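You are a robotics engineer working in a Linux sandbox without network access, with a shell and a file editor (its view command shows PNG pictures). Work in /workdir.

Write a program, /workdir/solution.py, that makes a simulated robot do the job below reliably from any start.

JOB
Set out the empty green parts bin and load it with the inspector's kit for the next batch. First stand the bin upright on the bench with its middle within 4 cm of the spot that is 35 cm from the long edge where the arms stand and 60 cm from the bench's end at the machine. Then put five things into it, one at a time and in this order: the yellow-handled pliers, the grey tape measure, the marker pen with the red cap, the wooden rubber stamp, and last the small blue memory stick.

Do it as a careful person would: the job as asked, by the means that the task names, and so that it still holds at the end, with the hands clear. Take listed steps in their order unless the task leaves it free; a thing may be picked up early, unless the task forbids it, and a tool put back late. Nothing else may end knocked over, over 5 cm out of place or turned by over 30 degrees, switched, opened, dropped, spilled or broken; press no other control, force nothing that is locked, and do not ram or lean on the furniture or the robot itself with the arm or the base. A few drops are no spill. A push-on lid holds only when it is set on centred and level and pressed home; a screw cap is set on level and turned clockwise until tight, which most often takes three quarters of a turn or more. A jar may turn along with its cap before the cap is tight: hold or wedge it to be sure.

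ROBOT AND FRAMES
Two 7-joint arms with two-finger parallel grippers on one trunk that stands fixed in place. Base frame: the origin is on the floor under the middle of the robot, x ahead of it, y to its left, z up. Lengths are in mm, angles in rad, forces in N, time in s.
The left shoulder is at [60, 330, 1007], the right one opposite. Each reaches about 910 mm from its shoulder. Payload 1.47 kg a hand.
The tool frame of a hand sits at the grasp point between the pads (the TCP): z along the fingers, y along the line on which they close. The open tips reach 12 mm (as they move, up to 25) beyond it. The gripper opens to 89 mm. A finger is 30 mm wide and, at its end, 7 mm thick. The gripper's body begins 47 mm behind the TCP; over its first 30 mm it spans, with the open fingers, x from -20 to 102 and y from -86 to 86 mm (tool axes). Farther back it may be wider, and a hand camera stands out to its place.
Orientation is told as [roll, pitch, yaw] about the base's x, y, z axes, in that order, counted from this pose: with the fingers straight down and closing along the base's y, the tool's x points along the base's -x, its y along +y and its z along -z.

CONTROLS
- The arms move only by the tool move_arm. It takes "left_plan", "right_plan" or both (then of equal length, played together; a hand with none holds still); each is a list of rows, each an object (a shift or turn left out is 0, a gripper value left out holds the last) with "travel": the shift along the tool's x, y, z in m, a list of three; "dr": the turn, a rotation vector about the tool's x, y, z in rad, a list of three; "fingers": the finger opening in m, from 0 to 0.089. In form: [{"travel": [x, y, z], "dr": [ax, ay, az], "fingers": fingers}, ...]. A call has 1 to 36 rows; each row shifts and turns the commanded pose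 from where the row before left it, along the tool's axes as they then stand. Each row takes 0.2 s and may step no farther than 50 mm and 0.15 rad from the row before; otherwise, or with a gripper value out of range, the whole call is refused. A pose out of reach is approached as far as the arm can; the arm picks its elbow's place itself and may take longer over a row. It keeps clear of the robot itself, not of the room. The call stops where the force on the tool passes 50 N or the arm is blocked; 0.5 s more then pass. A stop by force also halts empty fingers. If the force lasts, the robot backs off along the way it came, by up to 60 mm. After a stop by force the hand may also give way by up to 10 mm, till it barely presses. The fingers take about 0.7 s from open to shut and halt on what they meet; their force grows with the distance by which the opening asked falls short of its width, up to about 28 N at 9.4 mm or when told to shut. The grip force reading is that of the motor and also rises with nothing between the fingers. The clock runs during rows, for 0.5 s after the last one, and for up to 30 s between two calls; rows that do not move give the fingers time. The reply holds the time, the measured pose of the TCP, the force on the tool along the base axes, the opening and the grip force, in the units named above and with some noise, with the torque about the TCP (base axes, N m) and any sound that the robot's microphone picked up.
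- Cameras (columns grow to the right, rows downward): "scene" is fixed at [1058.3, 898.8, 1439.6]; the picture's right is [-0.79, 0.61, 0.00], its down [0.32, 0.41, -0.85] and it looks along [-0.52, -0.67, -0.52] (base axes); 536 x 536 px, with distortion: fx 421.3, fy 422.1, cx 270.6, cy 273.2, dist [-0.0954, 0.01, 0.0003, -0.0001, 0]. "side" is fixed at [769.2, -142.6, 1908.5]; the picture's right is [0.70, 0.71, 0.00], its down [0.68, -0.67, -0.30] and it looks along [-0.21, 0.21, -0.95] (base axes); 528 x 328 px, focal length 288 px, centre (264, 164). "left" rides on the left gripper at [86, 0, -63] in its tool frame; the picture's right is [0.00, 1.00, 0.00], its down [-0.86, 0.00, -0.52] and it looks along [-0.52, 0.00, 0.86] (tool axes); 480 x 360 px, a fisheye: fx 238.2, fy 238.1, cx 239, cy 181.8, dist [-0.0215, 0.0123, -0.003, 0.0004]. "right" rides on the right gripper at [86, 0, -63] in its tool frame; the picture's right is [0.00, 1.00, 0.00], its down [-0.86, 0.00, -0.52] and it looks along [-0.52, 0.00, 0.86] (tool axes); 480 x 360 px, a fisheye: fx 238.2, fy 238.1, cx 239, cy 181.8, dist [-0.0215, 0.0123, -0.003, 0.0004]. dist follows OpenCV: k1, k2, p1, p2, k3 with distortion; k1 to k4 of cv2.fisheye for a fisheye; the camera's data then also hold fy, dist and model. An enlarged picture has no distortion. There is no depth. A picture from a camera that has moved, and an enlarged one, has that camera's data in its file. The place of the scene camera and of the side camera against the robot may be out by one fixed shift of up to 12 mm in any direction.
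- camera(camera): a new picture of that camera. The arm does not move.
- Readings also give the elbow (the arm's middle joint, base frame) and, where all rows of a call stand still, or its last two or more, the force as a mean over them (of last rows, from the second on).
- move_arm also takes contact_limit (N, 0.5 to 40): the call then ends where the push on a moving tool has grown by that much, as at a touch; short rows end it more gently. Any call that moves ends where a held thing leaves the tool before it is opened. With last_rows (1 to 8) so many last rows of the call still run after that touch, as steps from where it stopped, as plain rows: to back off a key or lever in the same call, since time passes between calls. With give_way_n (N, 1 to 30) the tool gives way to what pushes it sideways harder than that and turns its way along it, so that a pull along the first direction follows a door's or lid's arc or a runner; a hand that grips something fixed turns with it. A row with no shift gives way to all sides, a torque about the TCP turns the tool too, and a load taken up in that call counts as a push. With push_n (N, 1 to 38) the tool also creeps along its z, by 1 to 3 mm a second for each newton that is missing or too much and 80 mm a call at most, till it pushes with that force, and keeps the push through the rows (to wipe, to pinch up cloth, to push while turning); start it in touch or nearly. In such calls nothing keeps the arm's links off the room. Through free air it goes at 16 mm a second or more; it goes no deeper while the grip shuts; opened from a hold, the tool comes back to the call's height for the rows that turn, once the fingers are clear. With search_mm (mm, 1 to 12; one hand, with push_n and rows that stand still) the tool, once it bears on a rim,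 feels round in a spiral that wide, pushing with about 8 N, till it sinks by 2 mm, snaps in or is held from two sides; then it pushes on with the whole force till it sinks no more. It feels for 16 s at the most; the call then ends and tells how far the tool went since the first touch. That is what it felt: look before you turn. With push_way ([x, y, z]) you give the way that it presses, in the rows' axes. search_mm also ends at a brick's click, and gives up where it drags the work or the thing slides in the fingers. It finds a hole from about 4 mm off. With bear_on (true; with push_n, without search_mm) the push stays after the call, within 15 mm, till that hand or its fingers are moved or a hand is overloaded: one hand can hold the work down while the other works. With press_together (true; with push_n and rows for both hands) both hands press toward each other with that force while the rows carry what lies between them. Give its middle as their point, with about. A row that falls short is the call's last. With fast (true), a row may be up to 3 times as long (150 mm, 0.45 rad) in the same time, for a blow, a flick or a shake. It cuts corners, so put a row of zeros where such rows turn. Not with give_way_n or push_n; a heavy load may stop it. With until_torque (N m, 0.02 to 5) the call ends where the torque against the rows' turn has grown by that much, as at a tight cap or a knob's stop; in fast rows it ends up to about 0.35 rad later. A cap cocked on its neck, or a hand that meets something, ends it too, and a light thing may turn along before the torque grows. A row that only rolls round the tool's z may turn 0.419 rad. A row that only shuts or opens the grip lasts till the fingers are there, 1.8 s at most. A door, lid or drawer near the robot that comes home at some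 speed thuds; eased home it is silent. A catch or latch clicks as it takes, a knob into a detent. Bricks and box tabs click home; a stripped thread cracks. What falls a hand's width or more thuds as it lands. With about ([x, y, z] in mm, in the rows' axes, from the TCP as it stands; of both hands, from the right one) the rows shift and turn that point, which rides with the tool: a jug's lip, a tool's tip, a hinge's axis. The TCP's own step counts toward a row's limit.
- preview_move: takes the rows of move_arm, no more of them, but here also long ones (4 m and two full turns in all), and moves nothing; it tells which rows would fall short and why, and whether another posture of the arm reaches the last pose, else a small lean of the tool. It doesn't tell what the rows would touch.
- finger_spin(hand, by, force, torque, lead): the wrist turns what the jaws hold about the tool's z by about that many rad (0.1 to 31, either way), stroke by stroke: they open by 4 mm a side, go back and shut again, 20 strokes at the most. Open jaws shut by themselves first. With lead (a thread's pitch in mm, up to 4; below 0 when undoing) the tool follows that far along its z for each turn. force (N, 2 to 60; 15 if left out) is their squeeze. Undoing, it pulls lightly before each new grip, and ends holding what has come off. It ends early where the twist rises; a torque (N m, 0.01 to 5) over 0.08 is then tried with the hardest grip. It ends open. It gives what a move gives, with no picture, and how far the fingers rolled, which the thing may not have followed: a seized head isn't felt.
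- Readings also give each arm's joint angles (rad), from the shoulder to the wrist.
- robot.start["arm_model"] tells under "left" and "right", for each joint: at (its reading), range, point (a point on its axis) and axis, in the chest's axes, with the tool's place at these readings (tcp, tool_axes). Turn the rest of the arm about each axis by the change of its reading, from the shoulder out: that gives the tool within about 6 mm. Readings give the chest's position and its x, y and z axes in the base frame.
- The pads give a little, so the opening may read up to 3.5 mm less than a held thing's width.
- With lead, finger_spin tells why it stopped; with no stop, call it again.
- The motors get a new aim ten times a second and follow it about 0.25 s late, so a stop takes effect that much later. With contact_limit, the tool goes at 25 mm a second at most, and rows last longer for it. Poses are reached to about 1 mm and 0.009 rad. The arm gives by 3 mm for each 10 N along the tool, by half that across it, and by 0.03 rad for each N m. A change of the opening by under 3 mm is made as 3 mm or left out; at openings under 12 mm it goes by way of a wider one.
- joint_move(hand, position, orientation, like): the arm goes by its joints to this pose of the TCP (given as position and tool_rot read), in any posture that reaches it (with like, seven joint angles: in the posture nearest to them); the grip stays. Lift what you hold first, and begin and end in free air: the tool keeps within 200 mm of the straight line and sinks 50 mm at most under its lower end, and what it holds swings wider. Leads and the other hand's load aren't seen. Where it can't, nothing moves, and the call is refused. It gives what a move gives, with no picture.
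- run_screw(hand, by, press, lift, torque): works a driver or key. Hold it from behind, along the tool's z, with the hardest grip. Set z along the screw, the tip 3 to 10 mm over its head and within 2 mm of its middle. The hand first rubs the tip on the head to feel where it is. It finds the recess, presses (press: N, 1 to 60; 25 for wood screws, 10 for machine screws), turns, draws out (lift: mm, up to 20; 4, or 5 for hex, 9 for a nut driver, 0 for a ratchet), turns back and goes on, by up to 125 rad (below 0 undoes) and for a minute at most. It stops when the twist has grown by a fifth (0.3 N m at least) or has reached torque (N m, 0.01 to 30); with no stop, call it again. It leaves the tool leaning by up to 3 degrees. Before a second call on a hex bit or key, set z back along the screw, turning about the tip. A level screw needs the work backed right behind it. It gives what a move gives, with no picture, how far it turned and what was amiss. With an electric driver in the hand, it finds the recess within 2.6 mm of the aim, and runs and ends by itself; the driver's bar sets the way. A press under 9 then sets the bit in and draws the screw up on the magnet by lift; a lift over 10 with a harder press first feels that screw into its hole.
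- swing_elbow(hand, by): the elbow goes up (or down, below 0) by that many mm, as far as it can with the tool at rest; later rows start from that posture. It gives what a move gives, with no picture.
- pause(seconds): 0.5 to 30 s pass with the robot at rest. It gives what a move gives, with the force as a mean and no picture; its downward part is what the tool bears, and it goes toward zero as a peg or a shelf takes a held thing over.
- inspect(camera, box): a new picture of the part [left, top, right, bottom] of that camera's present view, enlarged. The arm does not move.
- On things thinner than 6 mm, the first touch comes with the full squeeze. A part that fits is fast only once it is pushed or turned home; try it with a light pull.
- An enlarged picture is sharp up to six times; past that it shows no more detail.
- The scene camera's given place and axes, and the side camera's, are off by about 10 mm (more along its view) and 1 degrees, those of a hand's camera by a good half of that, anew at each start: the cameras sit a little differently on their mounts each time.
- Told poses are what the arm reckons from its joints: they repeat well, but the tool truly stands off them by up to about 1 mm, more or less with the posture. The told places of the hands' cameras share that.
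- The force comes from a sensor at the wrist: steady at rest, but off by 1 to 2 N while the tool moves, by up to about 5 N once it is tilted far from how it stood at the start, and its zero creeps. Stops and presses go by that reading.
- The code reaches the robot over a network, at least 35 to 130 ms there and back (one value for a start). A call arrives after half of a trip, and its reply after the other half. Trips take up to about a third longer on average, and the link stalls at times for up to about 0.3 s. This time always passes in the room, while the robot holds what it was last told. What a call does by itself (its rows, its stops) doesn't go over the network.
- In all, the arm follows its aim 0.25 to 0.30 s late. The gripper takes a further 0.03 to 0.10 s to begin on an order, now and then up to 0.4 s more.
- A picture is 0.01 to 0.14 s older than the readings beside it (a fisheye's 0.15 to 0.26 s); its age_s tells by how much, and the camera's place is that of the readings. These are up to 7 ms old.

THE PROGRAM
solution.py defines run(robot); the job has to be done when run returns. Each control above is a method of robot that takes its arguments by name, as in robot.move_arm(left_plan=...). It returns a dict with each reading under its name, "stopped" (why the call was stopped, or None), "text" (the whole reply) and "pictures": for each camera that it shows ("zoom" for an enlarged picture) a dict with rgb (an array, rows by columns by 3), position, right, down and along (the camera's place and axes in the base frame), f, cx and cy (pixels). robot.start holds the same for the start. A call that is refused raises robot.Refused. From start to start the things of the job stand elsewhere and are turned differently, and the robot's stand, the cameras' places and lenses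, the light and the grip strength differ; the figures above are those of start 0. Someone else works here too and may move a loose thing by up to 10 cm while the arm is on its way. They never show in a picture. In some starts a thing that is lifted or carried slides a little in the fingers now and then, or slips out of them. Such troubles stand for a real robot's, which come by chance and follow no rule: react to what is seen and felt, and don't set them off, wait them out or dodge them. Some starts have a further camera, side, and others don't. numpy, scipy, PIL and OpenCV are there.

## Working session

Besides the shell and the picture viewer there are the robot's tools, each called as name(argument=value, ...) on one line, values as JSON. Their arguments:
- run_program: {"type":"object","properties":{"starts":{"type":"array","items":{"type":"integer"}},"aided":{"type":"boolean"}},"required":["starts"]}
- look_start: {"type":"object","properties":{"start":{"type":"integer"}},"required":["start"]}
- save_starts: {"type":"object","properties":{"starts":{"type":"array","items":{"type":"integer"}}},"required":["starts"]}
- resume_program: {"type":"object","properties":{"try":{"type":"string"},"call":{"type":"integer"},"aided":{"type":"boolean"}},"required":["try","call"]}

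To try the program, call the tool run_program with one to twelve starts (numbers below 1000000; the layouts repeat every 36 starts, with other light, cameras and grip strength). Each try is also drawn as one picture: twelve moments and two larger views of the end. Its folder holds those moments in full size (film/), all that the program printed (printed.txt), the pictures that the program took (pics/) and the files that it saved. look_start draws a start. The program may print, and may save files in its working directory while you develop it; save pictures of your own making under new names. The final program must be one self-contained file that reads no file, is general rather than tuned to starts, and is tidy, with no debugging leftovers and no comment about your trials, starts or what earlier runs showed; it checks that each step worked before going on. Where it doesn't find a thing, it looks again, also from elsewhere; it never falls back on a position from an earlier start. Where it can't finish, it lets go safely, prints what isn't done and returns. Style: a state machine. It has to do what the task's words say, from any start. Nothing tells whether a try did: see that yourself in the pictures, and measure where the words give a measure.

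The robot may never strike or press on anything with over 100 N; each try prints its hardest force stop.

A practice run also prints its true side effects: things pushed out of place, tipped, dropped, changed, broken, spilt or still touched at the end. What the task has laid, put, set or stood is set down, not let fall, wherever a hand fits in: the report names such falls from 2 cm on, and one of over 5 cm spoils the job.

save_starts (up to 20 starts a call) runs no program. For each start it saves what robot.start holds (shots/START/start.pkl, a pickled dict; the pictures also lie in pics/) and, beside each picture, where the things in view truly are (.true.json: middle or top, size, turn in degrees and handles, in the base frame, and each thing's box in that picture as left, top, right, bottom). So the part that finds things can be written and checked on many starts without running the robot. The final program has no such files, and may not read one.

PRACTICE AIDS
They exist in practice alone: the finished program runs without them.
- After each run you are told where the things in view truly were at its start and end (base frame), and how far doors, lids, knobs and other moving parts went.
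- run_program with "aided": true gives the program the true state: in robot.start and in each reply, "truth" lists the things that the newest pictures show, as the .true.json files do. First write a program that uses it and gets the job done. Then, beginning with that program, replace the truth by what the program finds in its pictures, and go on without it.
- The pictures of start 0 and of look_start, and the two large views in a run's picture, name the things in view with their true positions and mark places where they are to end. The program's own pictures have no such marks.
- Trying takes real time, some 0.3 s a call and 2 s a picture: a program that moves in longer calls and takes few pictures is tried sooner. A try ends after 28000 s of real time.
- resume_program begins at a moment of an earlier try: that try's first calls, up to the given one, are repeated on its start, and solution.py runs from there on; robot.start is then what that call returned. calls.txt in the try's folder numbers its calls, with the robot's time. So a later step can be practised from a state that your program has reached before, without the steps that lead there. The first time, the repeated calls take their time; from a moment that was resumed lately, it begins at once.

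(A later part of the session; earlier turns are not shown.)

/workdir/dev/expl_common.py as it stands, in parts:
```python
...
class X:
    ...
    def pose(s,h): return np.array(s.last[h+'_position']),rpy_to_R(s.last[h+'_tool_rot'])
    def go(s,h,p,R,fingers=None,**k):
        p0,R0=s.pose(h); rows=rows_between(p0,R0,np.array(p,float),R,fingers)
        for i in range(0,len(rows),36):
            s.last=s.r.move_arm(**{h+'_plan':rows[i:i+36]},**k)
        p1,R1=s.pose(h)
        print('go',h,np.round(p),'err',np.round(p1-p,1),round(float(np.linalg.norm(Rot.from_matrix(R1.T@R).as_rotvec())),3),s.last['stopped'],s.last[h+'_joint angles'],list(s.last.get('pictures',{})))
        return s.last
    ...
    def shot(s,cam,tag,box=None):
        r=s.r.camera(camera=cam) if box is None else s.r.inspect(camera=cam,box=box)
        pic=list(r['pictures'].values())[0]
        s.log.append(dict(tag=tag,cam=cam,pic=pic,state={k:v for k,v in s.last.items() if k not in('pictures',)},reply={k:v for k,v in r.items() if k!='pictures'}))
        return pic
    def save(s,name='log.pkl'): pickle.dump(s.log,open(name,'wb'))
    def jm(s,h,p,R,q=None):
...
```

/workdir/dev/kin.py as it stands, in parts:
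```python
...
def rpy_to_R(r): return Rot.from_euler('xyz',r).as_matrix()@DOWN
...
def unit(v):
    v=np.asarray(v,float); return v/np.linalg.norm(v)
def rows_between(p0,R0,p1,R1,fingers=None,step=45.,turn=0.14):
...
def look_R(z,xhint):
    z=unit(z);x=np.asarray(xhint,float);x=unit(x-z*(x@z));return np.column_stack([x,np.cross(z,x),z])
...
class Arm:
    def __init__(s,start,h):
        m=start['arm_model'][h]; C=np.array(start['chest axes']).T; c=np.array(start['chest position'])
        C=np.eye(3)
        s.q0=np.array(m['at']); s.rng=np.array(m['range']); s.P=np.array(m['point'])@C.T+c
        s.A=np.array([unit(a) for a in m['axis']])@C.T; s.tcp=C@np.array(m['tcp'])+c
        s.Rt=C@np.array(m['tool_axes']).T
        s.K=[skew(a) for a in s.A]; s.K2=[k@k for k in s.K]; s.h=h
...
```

```bash
cd /workdir; cat > dev/mont.py <<'E'
import cv2,numpy as np,pickle,sys
def mont(ims,cols,out='/tmp/m.png',tags=None,scale=1):
    ims=[np.ascontiguousarray(i) for i in ims]
    if scale!=1: ims=[cv2.resize(i,None,fx=scale,fy=scale,interpolation=cv2.INTER_AREA if scale<1 else cv2.INTER_CUBIC) for i in ims]
    H=max(i.shape[0] for i in ims);W=max(i.shape[1] for i in ims)
    o=np.zeros((H*((len(ims)+cols-1)//cols),W*cols,3),np.uint8)
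    for k,i in enumerate(ims):
        i=i.copy()
        if tags: cv2.putText(i,str(tags[k]),(5,18),0,0.55,(255,255,0),2)
        o[k//cols*H:k//cols*H+i.shape[0],k%cols*W:k%cols*W+i.shape[1]]=i
    cv2.imwrite(out,o[:,:,::-1])
if __name__=='__main__':
    L=pickle.load(open(sys.argv[1],'rb')); tags=sys.argv[3:]
    L=[l for l in L if not tags or l['tag'] in tags]
    mont([l['pic']['rgb'] for l in L],int(sys.argv[2]),tags=[l['tag'] for l in L])
E
python3 dev/mont.py runs/004_start0/log.pkl 3 h89_0 h89_90 h40_0 h20_0 h20_90 h0_0
```

```text
(no output)
```

View /tmp/m.png

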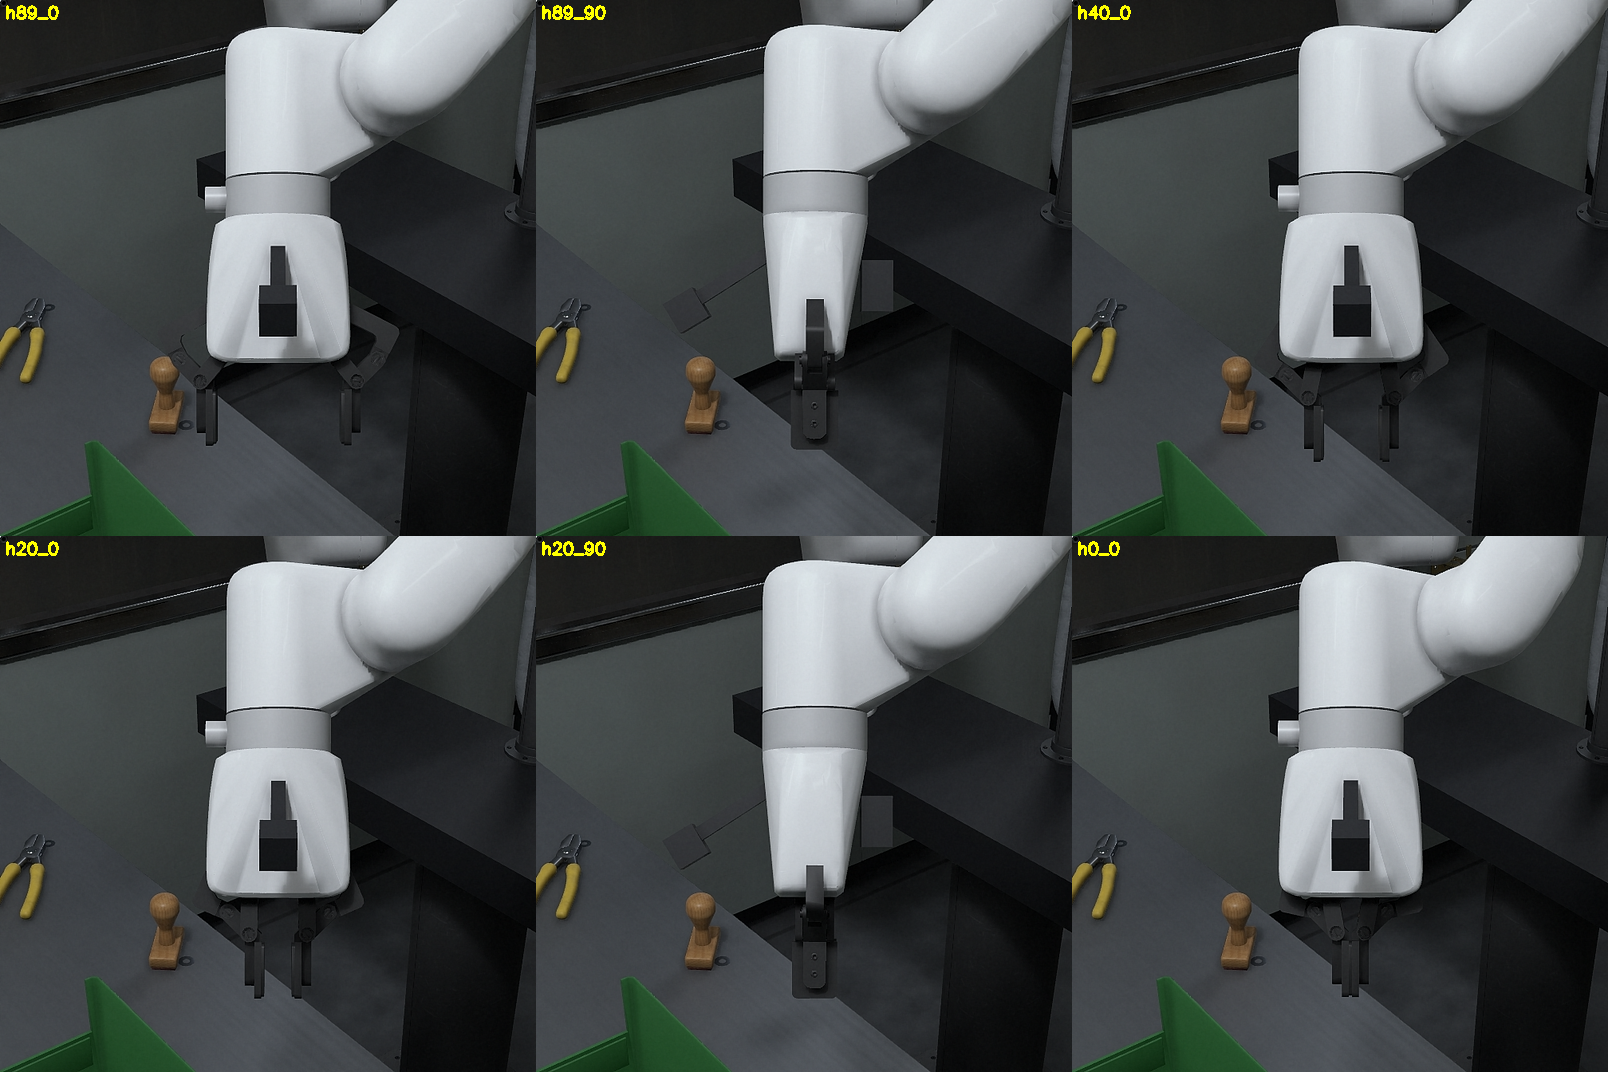

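```bash
cd /workdir; cat > dev/cam.py <<'E'
import numpy as np,cv2
def project(c,P):
    P=np.asarray(P,float); D=P-c['position']
    x,y,z=D@c['right'],D@c['down'],D@c['along']
    m=c.get('model'); fy=c.get('fy',c['f'])
    if m=='fisheye':
        r=np.hypot(x,y)+1e-9; t=np.arctan2(r,z); k=c['dist']; t2=t*t
        td=t*(1+t2*(k[0]+t2*(k[1]+t2*(k[2]+t2*k[3])))); a,b=x/r*td,y/r*td
    else:
        z=np.maximum(z,1e-3);a,b=x/z,y/z
        if m=='radial':
            k1,k2,p1,p2,k3=c['dist']; r2=a*a+b*b; g=1+r2*(k1+r2*(k2+r2*k3))
            a,b=a*g+2*p1*a*b+p2*(r2+2*a*a),b*g+p1*(r2+2*b*b)+2*p2*a*b
    return np.stack([c['f']*a+c['cx'],fy*b+c['cy']],-1)
def rays(c,uv):
    uv=np.asarray(uv,float); sh=uv.shape[:-1]; uv=uv.reshape(-1,1,2)
    K=np.array([[c['f'],0,c['cx']],[0,c.get('fy',c['f']),c['cy']],[0,0,1.]])
    m=c.get('model')
    if m=='fisheye': n=cv2.fisheye.undistortPoints(uv,K,np.array(c['dist'],float))
    else: n=cv2.undistortPoints(uv,K,np.array(c['dist'],float) if m else None)
    n=n.reshape(-1,2); d=n[:,:1]*c['right']+n[:,1:]*c['down']+c['along']
    return (d/np.linalg.norm(d,axis=1,keepdims=True)).reshape(*sh,3)
def onplane(c,uv,z):
    d=rays(c,uv); return c['position']+d*((z-c['position'][2])/d[...,2:3])
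def plane_view(c,o,ex,ey,xr,yr,res):
    xs=np.arange(xr[0],xr[1],res);ys=np.arange(yr[0],yr[1],res)
    P=o+xs[None,:,None]*ex+ys[:,None,None]*ey
    uv=project(c,P).astype(np.float32)
    return cv2.remap(c['rgb'],uv[...,0],uv[...,1],cv2.INTER_CUBIC)
def grid(im,xr,yr,res,step=20):
    im=im.copy();ov=im.copy()
    for x in range(int(np.ceil(xr[0]/step))*step,int(xr[1]),step):
        u=int(round((x-xr[0])/res));cv2.line(ov,(u,0),(u,im.shape[0]),(255,0,255),1);cv2.putText(im,str(x),(u+1,10),0,0.35,(255,255,0),1);cv2.putText(ov,str(x),(u+1,10),0,0.35,(255,255,0),1)
    for y in range(int(np.ceil(yr[0]/step))*step,int(yr[1]),step):
        v=int(round((y-yr[0])/res));cv2.line(ov,(0,v),(im.shape[1],v),(255,0,255),1);cv2.putText(im,str(y),(0,v-1),0,0.35,(255,255,0),1);cv2.putText(ov,str(y),(0,v-1),0,0.35,(255,255,0),1)
    return cv2.addWeighted(im,0.65,ov,0.35,0)
def gamma(im,g=0.5): return (255*(im/255.)**g).astype(np.uint8)
E
cat > /tmp/a.py <<'E'
import sys;sys.path.insert(0,'dev')
from cam import *;from kin import *;from mont import mont;import pickle
L={l['tag']:l for l in pickle.load(open('runs/004_start0/log.pkl','rb'))}
ims=[];tags=['h89_0','h40_0','h20_0','h20_90']
for t in tags:
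    l=L[t];p=np.array(l['state']['left_position']);R=rpy_to_R(l['state']['left_tool_rot'])
    ex=R[:,1] if t.endswith('_0') else R[:,0]
    c=l['pic']; s=np.sign(ex@c['right'])
    o=p+c['right']*5.5+c['down']*(-18)
    xr,yr=(-110,120),(-180,40)
    ims.append(grid(gamma(plane_view(c,o,ex,R[:,2],xr,yr,0.3),0.45),xr,yr,0.3))
mont(ims,2,tags=tags)
E
python3 /tmp/a.py
```

```text
(no output)
```

View /tmp/m.png

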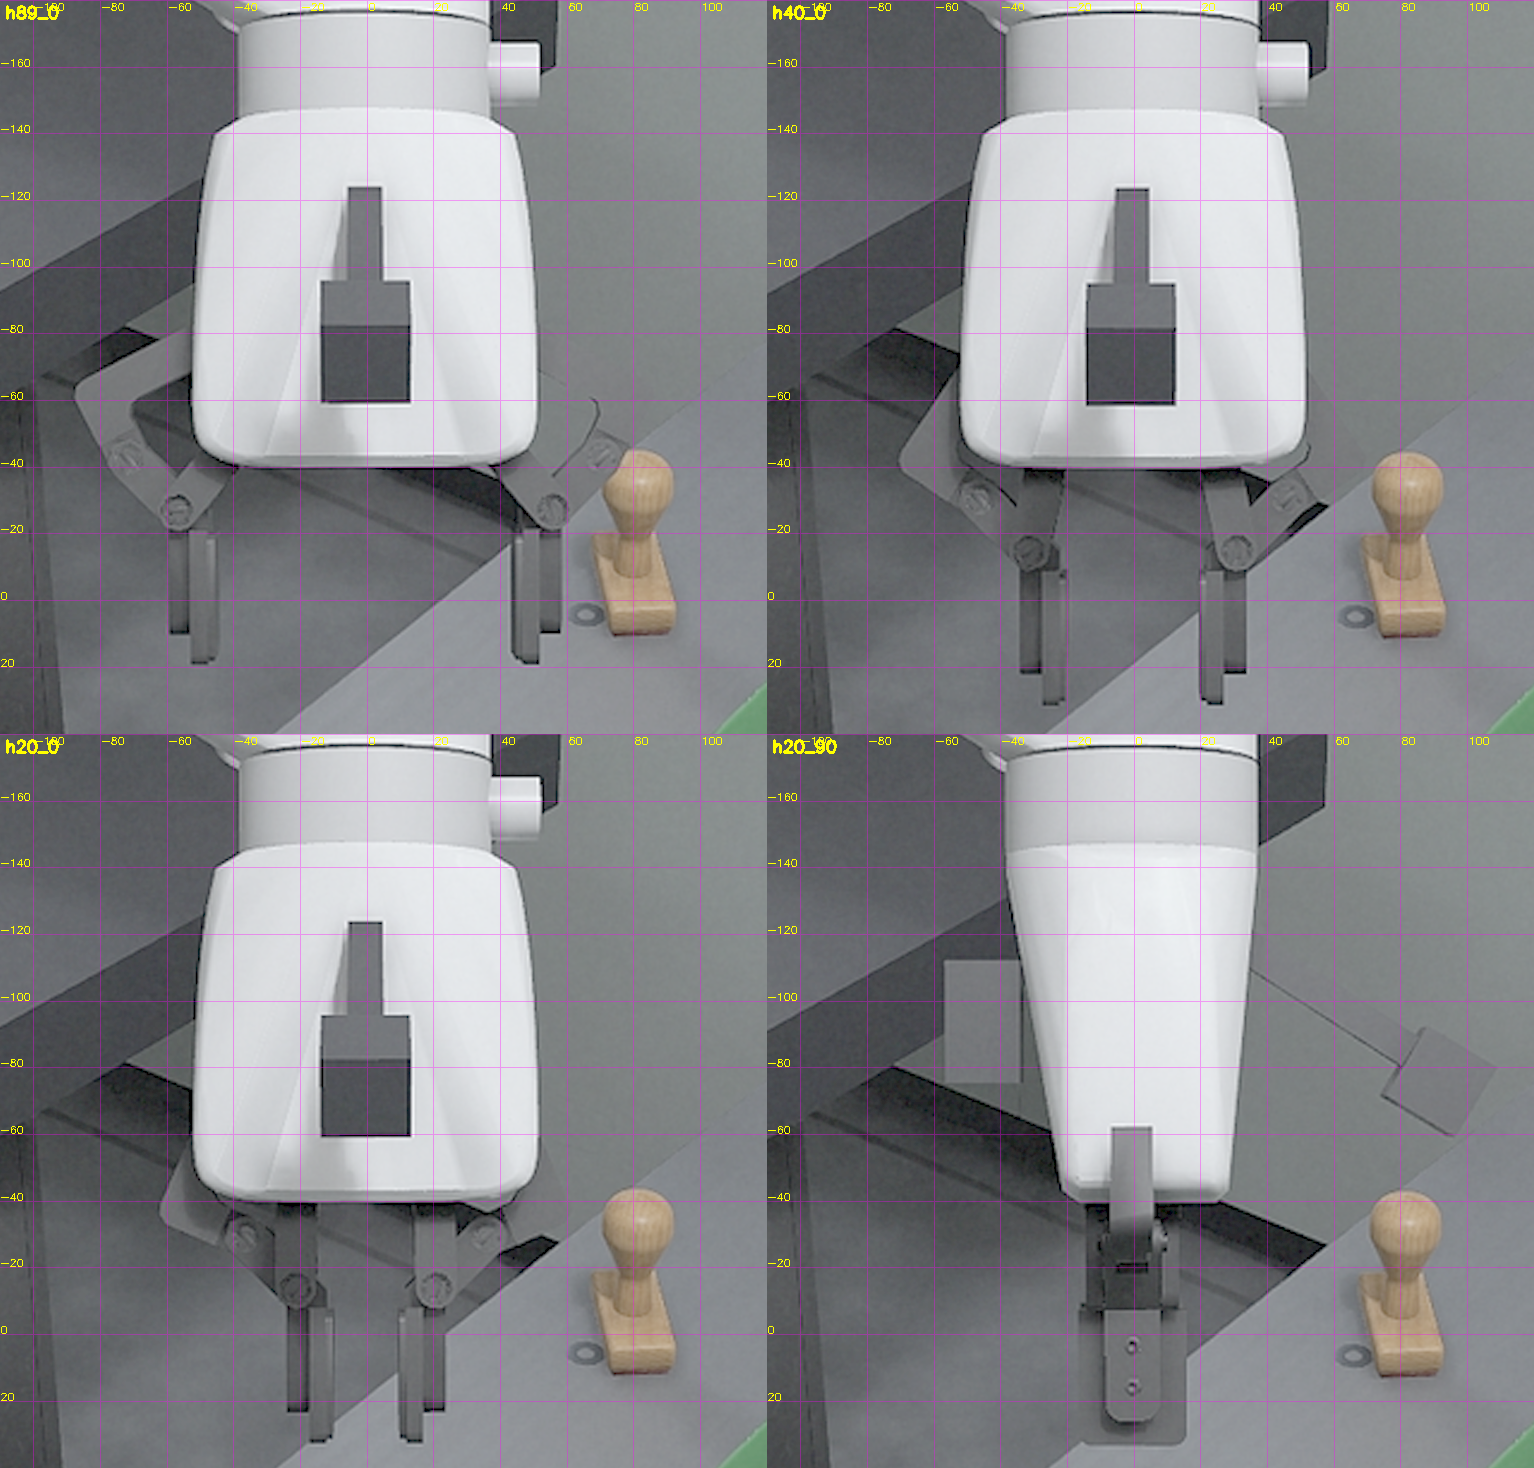

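```bash
cd /workdir; python3 - <<'E'
import sys;sys.path.insert(0,'dev')
from cam import *;from mont import mont;import pickle
L={l['tag']:l for l in pickle.load(open('runs/004_start0/log.pkl','rb'))}
print(list(L))
tags=['h20_135','h20_-135','fz20','bz0','bz2','bz3','bz4','f20','f40']
mont([gamma(L[t]['pic']['rgb'],0.6) for t in tags],3,tags=tags)
E
```

```text
['bg', 'h89_0', 'h89_90', 'f89', 'fz89', 'h40_0', 'h40_90', 'f40', 'fz40', 'h20_0', 'h20_45', 'h20_90', 'h20_135', 'h20_-45', 'h20_-90', 'h20_-135', 'f20', 'fz20', 'h0_0', 'h0_90', 'f0', 'fz0', 'b0', 'bz0', 'b1', 'bz1', 'b2', 'bz2', 'b3', 'bz3', 'b4', 'bz4']
```

View /tmp/m.png

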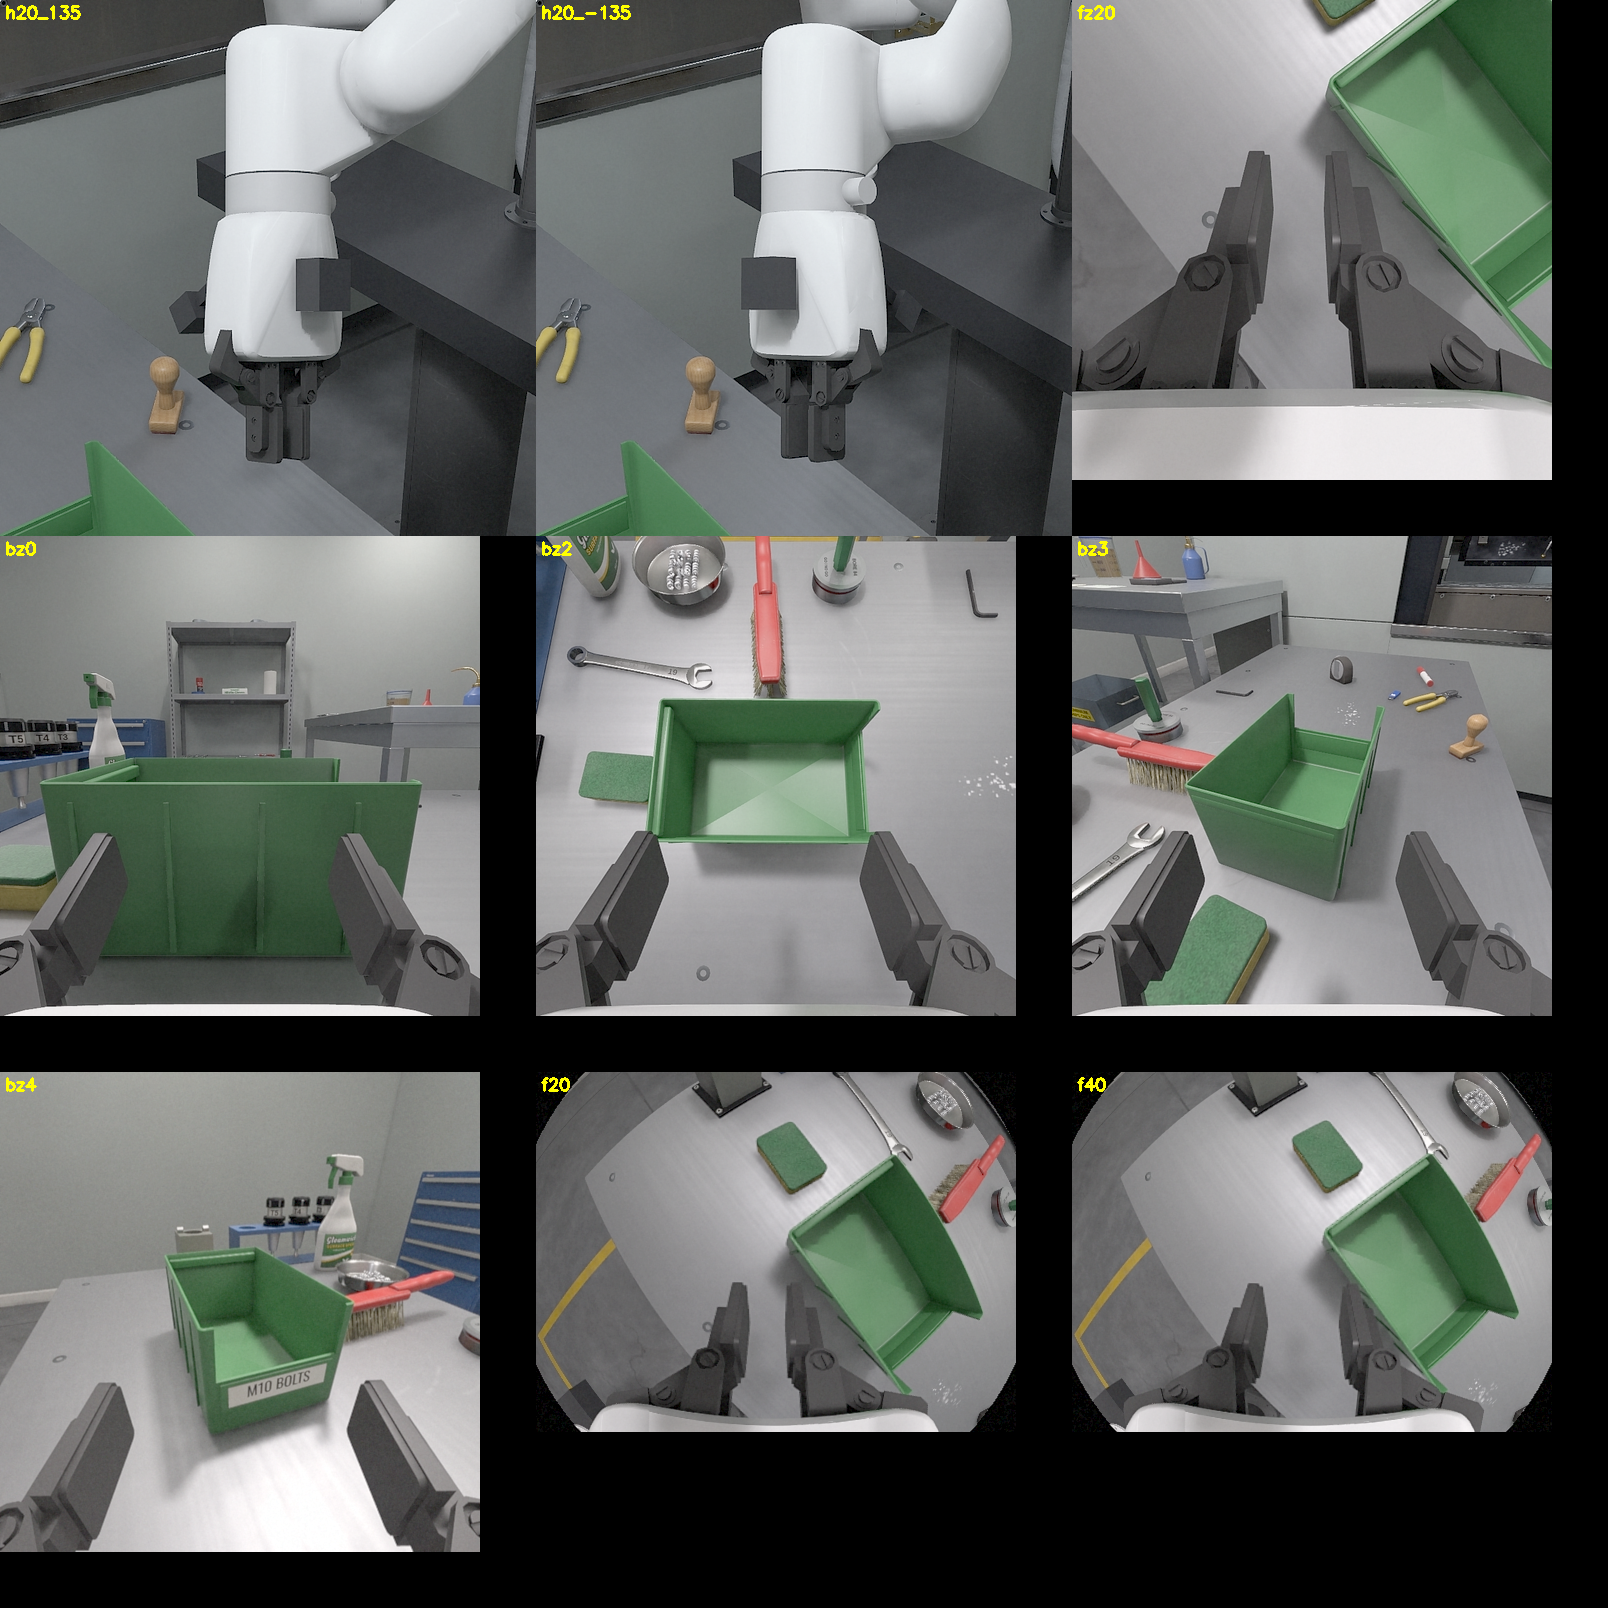

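```bash
cd /workdir; cat > /tmp/a.py <<'E'
import sys;sys.path.insert(0,'dev')
from cam import *;from kin import *;from mont import mont;import pickle
L={l['tag']:l for l in pickle.load(open('runs/004_start0/log.pkl','rb'))}
B=np.array([788,313,720.]);ex,ey,ez=np.eye(3)
ims=[]
xr,yr=(-140,140),(-150,20)
ims.append(grid(gamma(plane_view(L['bz0']['pic'],B-73*ex,-ey,-ez,xr,yr,0.36),0.6),xr,yr,0.36,10*2))
xr,yr=(-140,140),(-100,100)
ims.append(grid(gamma(plane_view(L['bz2']['pic'],B+125*ez,-ey,-ex,xr,yr,0.36),0.6),xr,yr,0.36))
ims.append(grid(gamma(plane_view(L['bz2']['pic'],B+3*ez,-ey,-ex,xr,yr,0.36),0.6),xr,yr,0.36))
xr,yr=(-140,140),(-150,20)
ims.append(grid(gamma(plane_view(L['bz4']['pic'],B-114*ey,ex,-ez,xr,yr,0.36),0.6),xr,yr,0.36))
mont(ims,2)
E
python3 /tmp/a.py
```

```text
(no output)
```

View /tmp/m.png

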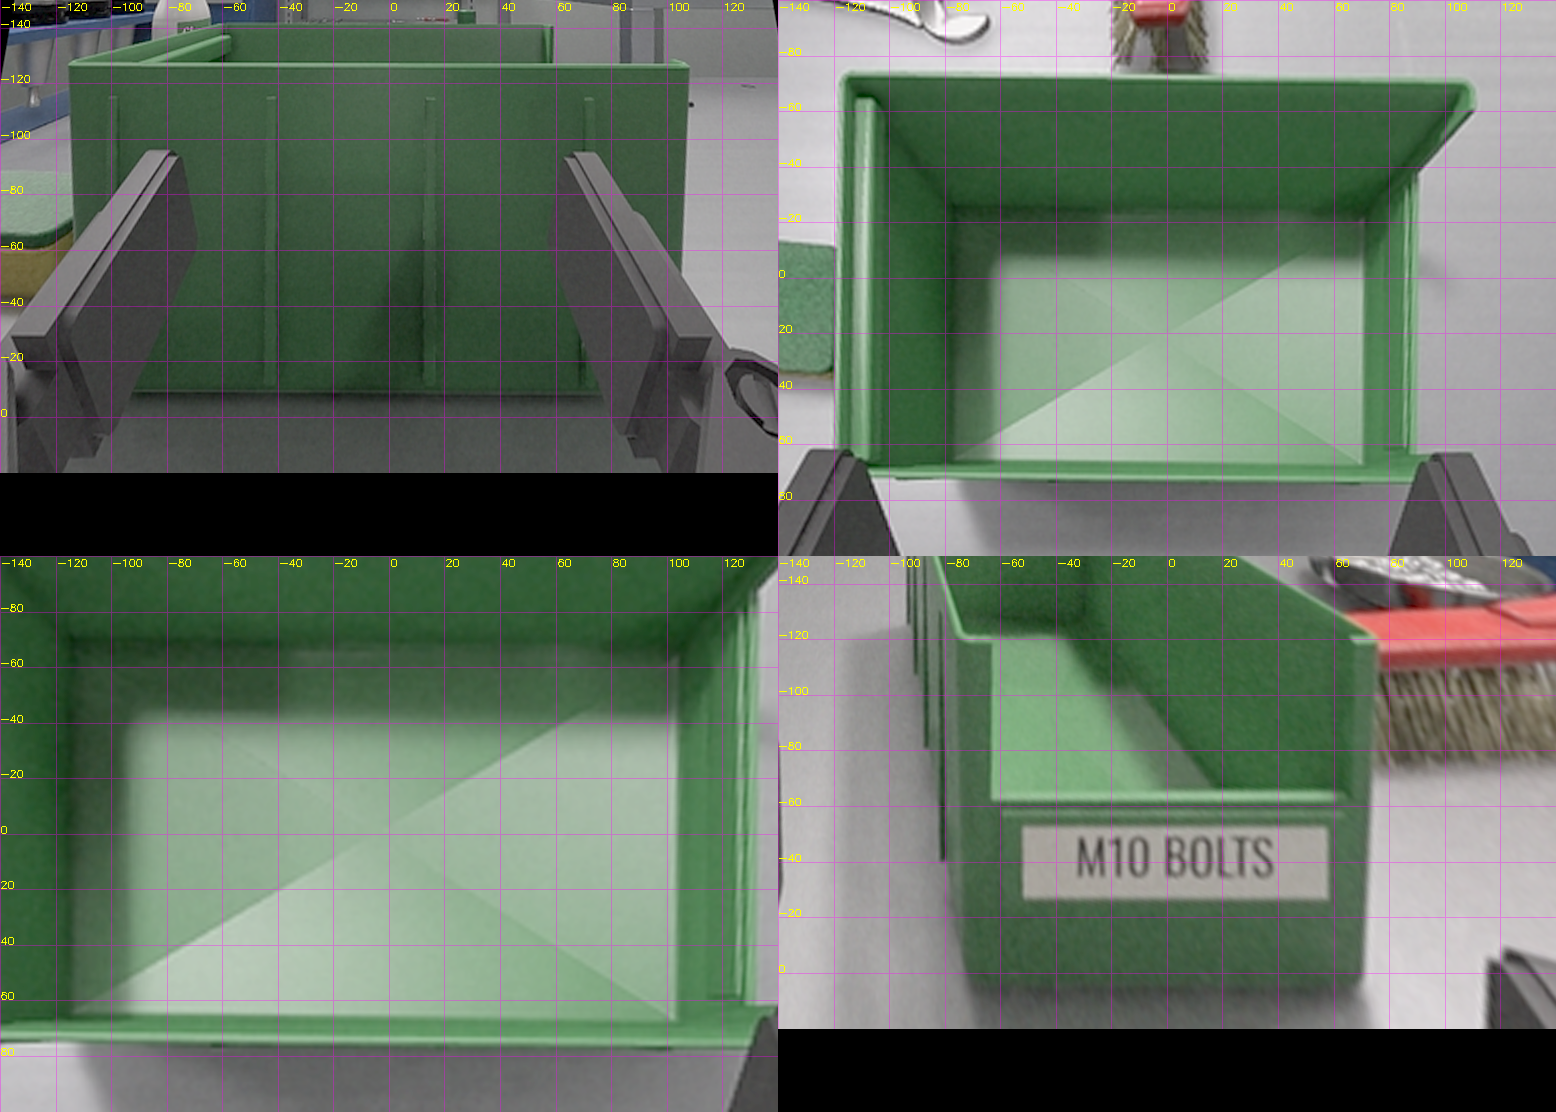

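```bash
cd /workdir && cat >> dev/kin.py <<'E'
SH={'left':np.array([60,330,1007.]),'right':np.array([60,-330,1007.])}
def tool_R(heading,tilt,side=0.,spin=0.):
    # fingers lean outward by tilt along heading; camera on the outer side
    return Rot.from_euler('ZXY',[heading,side,-tilt]).as_matrix()@np.diag([1.,-1,-1])@Rot.from_euler('z',spin).as_matrix()
def wrist_dist(h,p,R):
    z=R[:,2];F=p-247*z-SH[h];n=unit(F-z*(F@z));return np.linalg.norm(F-76*n)
E
cat >> dev/expl_common.py <<'E'
    def aim(s,h,tag,P,size,cam=None):
        c=s.r.camera(camera=cam or h)['pictures'][cam or h]
        uv=project(c,np.array(P,float)); r=size*c['f']/np.linalg.norm(np.array(P)-c['position'])/2
        H,W=c['rgb'].shape[:2]
        box=[int(max(0,uv[0]-r)),int(max(0,uv[1]-r)),int(min(W,uv[0]+r)),int(min(H,uv[1]+r))]
        return s.shot(cam or h,tag,box)
    def campose(s,cp,at,upv):
        cp=np.array(cp,float);al=unit(np.array(at)-cp); up=unit(np.array(upv,float)-al*(al@upv))
        R=look_R(al*0.857+up*0.516,up*0.857-al*0.516); return cp-R@np.array([86,0,-63]),R
    def still(s): s.last=s.r.pause(seconds=0.5)
E
cat > dev/e3.py <<'E'
def run(robot):
    x=X(robot)
    T={t['name']:t for t in robot.start['truth']}
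    x.jm('right',[450,-200,1100],tool_R(0.3,0.2))
    # reach tests
    p0,R0=x.pose('right')
    rng=np.random.default_rng(0)
    for k in range(40):
        az=rng.uniform(-0.1,0.6); hd=az+rng.uniform(-1,1)*(0 if k<8 else 1.2); tl=rng.uniform(0,1.1); z=rng.uniform(730,840)
        R=tool_R(hd,tl); want=rng.uniform(636,656)
        ds=np.arange(500,950,0.5); P=[SH['right']*[1,1,0]+[d*np.cos(az),d*np.sin(az),z] for d in ds]
        i=np.argmin([abs(wrist_dist('right',p,R)-want) for p in P]); p=P[i]
        r=robot.preview_move(right_plan=rows_between(p0,R0,p,R))
        print(f'hd {hd-az:.2f} tilt {tl:.2f} d {ds[i]} wd {want:.1f}',r['text'][-130:], [k for k in r if k not in ('text','truth','pictures','stopped')] if k<2 else '')
    for n,sz in [('pliers',200),('marker pen',160),('memory stick',80),('rubber stamp',110),('tape measure',110)]:
        c=np.array(T[n]['centre']); az=np.arctan2(c[1]+330,c[0]-60); rad=np.array([np.cos(az),np.sin(az),0])
        back=90 if n=='tape measure' else 0
        p,R=x.campose(c+[0,0,260]-rad*back,c,rad)
        x.go('right',p,R); x.still(); x.aim('right',n+'_top',c,sz)
        p,R=x.campose(c+[0,0,190]-rad*(200+back),c,[0,0,1])
        x.go('right',p+[0,0,0],R); x.still(); x.aim('right',n+'_obl',c,sz)
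        x.aim('right',n+'_sc',c,sz,'scene')
    p,R=x.campose([600,-400,1150],[600,-450,720],[1,0,0]); x.go('right',p,R); x.still(); x.shot('right','edge'); x.shot('right','edgez',[140,30,440,330])
    x.save()
E
cat dev/kin.py dev/cam.py dev/expl_common.py dev/e3.py > solution.py
```

```text
(no output)
```

run_program(starts=[0], aided=true)

```text
start 0: the program ran to its end; ended at 46 s after 95 calls; force stops 0; side effects: none; picture: runs/005_start0/film.png
truly, at the start (base frame, mm): parts bin middle [788.0, 313.0, 782.0], turned 0.0 degrees; robot bench top [1000.0, 85.0, 720.0], turned 180.0 degrees; pliers middle [607.0, -163.0, 728.0], turned -129.0 degrees; tape measure middle [879.0, -241.0, 753.0], turned -36.0 degrees; marker pen middle [640.0, -344.0, 729.0], turned -75.0 degrees; rubber stamp middle [559.0, 62.0, 759.0], turned 48.0 degrees; memory stick middle [714.0, -165.0, 724.0], turned 75.0 degrees
truly, at the end (base frame, mm): parts bin middle [788.0, 313.0, 782.0], turned 0.0 degrees; robot bench top [1000.0, 85.0, 720.0], turned 180.0 degrees; pliers middle [607.0, -163.0, 728.0], turned -129.0 degrees; tape measure middle [879.0, -241.0, 753.0], turned -36.0 degrees; marker pen middle [640.0, -344.0, 729.0], turned -75.0 degrees; rubber stamp middle [559.0, 62.0, 759.0], turned 48.0 degrees; memory stick middle [714.0, -165.0, 724.0], turned 75.0 degrees
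0.93 d 862.0 wd 644.1 every row is in reach 
hd -1.10 tilt 0.90 d 789.5 wd 652.6  no clear posture reaches the last pose from here; it does with the tool turned by [0.279, -0.175, 0.419] rad about the base axes) 
hd -0.32 tilt 0.09 d 736.5 wd 641.5 every row is in reach 
hd 1.07 tilt 0.14 d 726.5 wd 637.2 every row is in reach 
hd -0.17 tilt 0.54 d 841.5 wd 651.5 rad; no clear posture reaches the last pose from here; it does with the tool turned by [0.0, -0.524, 0.0] rad about the base axes) 
hd -0.55 tilt 0.95 d 864.0 wd 646.2 every row is in reach 
hd 1.19 tilt 0.35 d 756.0 wd 653.6 o clear posture reaches the last pose from here; it does with the tool turned by [-0.052, -0.244, -0.087] rad about the base axes) 
hd 0.40 tilt 1.05 d 885.5 wd 651.0 d fall short: row 13 (row 13: the arm is stretched; short by 4.0 mm and 0.0 rad; no clear posture reaches the last pose from here) 
hd -0.61 tilt 0.16 d 756.0 wd 650.3 every row is in reach 
hd -0.25 tilt 1.00 d 878.0 wd 647.6 every row is in reach 
hd 0.06 tilt 0.58 d 846.0 wd 655.6  fall short: row 14 (row 14: the arm is stretched; short by 10.0 mm and 0.0 rad; no clear posture reaches the last pose from here) 
hd -1.18 tilt 0.85 d 772.5 wd 647.8 every row is in reach 
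go right [ 568. -175.  890.] err [-0.  -0.5 -0.4] 0.005 None [0.305, 0.08, -0.01, 2.442, -0.009, 0.077, 0.003] []
go right [ 457. -209.  820.] err [16.5  5.4  9.6] 0.121 None [0.34, 0.75, -0.037, 2.798, 0.009, -1.639, 0.03] []
go right [ 599. -343.  891.] err [-0.4  0.6 -0.4] 0.001 None [-0.791, 0.141, 0.714, 2.391, -0.449, 0.113, 0.351] []
go right [ 483. -340.  821.] err [14.7 -1.   9.5] 0.108 None [0.105, 0.763, -0.126, 2.777, 0.005, -1.639, 0.094] []
go right [ 674. -175.  886.] err [-0.3 -0.4  0.9] 0.008 None [0.36, 0.37, -0.108, 2.042, 0.119, 0.192, -0.08] []
go right [ 562. -203.  816.] err [ 0.9 -0.7 -0.5] 0.006 None [0.105, 0.916, 0.134, 2.463, -0.04, -1.581, -0.122] []
go right [527.  37. 921.] err [ 1.6 -1.3  0.5] 0.008 None [1.288, 0.237, -0.613, 2.162, 0.408, 0.262, -0.298] []
go right [435. -35. 851.] err [-0.3  0.7  0.7] 0.004 None [0.241, 0.827, 0.417, 2.662, -0.063, -1.621, -0.33] []
go right [ 783. -251.  907.] err [ 0.4  2.7 -2.1] 0.007 None [0.098, 0.609, 0.044, 1.834, 0.147, -0.182, -0.147] []
go right [ 650. -266.  855.] err [-0.4 -0.5  0.8] 0.004 None [-0.017, 0.963, 0.136, 2.197, -0.044, -1.538, -0.115] []
go right [ 559. -411. 1052.] err [ 0.3 -0.   0.3] 0.005 None [0.579, -0.363, -0.684, 2.288, -0.443, 0.616, 0.129] []
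```

```bash
cd /workdir; grep '^hd' runs/005_start0/printed.txt | awk '{print $2,$4,$6,$8,($0~/every row/?"ok":"NO")}' | sort -k4 -n | column -c 160; python3 - <<'E'
import sys;sys.path.insert(0,'dev')
from cam import *;from kin import *;from mont import mont;import pickle
L={l['tag']:l for l in pickle.load(open('runs/005_start0/log.pkl','rb'))}
T={t['name']:t for t in L['edge']['reply']['truth']}
import json
T={t['name']:t for t in json.load(open('shots/0/pics/000_scene.true.json'))['things']}
ims=[]
for n,sz,h in [('pliers',100,8),('marker pen',80,9),('memory stick',40,8),('rubber stamp',50,18),('tape measure',50,33)]:
    t=T[n];a=np.radians(t['yaw']);ex=np.array([np.cos(a),np.sin(a),0]);ey=np.array([np.sin(a),-np.cos(a),0])
    o=np.array(t['centre']);o[2]=720+h
    xr=(-sz,sz);res=2*sz/480
    ims.append(grid(gamma(plane_view(L[n+'_top']['pic'],o,ex,ey,xr,xr,res),0.8),xr,xr,res,20))
    ims.append(gamma(L[n+'_obl']['pic']['rgb'],0.7))
mont(ims+[L['edge']['pic']['rgb'],L['edgez']['pic']['rgb']],4,scale=0.85)
E
```

```text
bash: column: command not found
```

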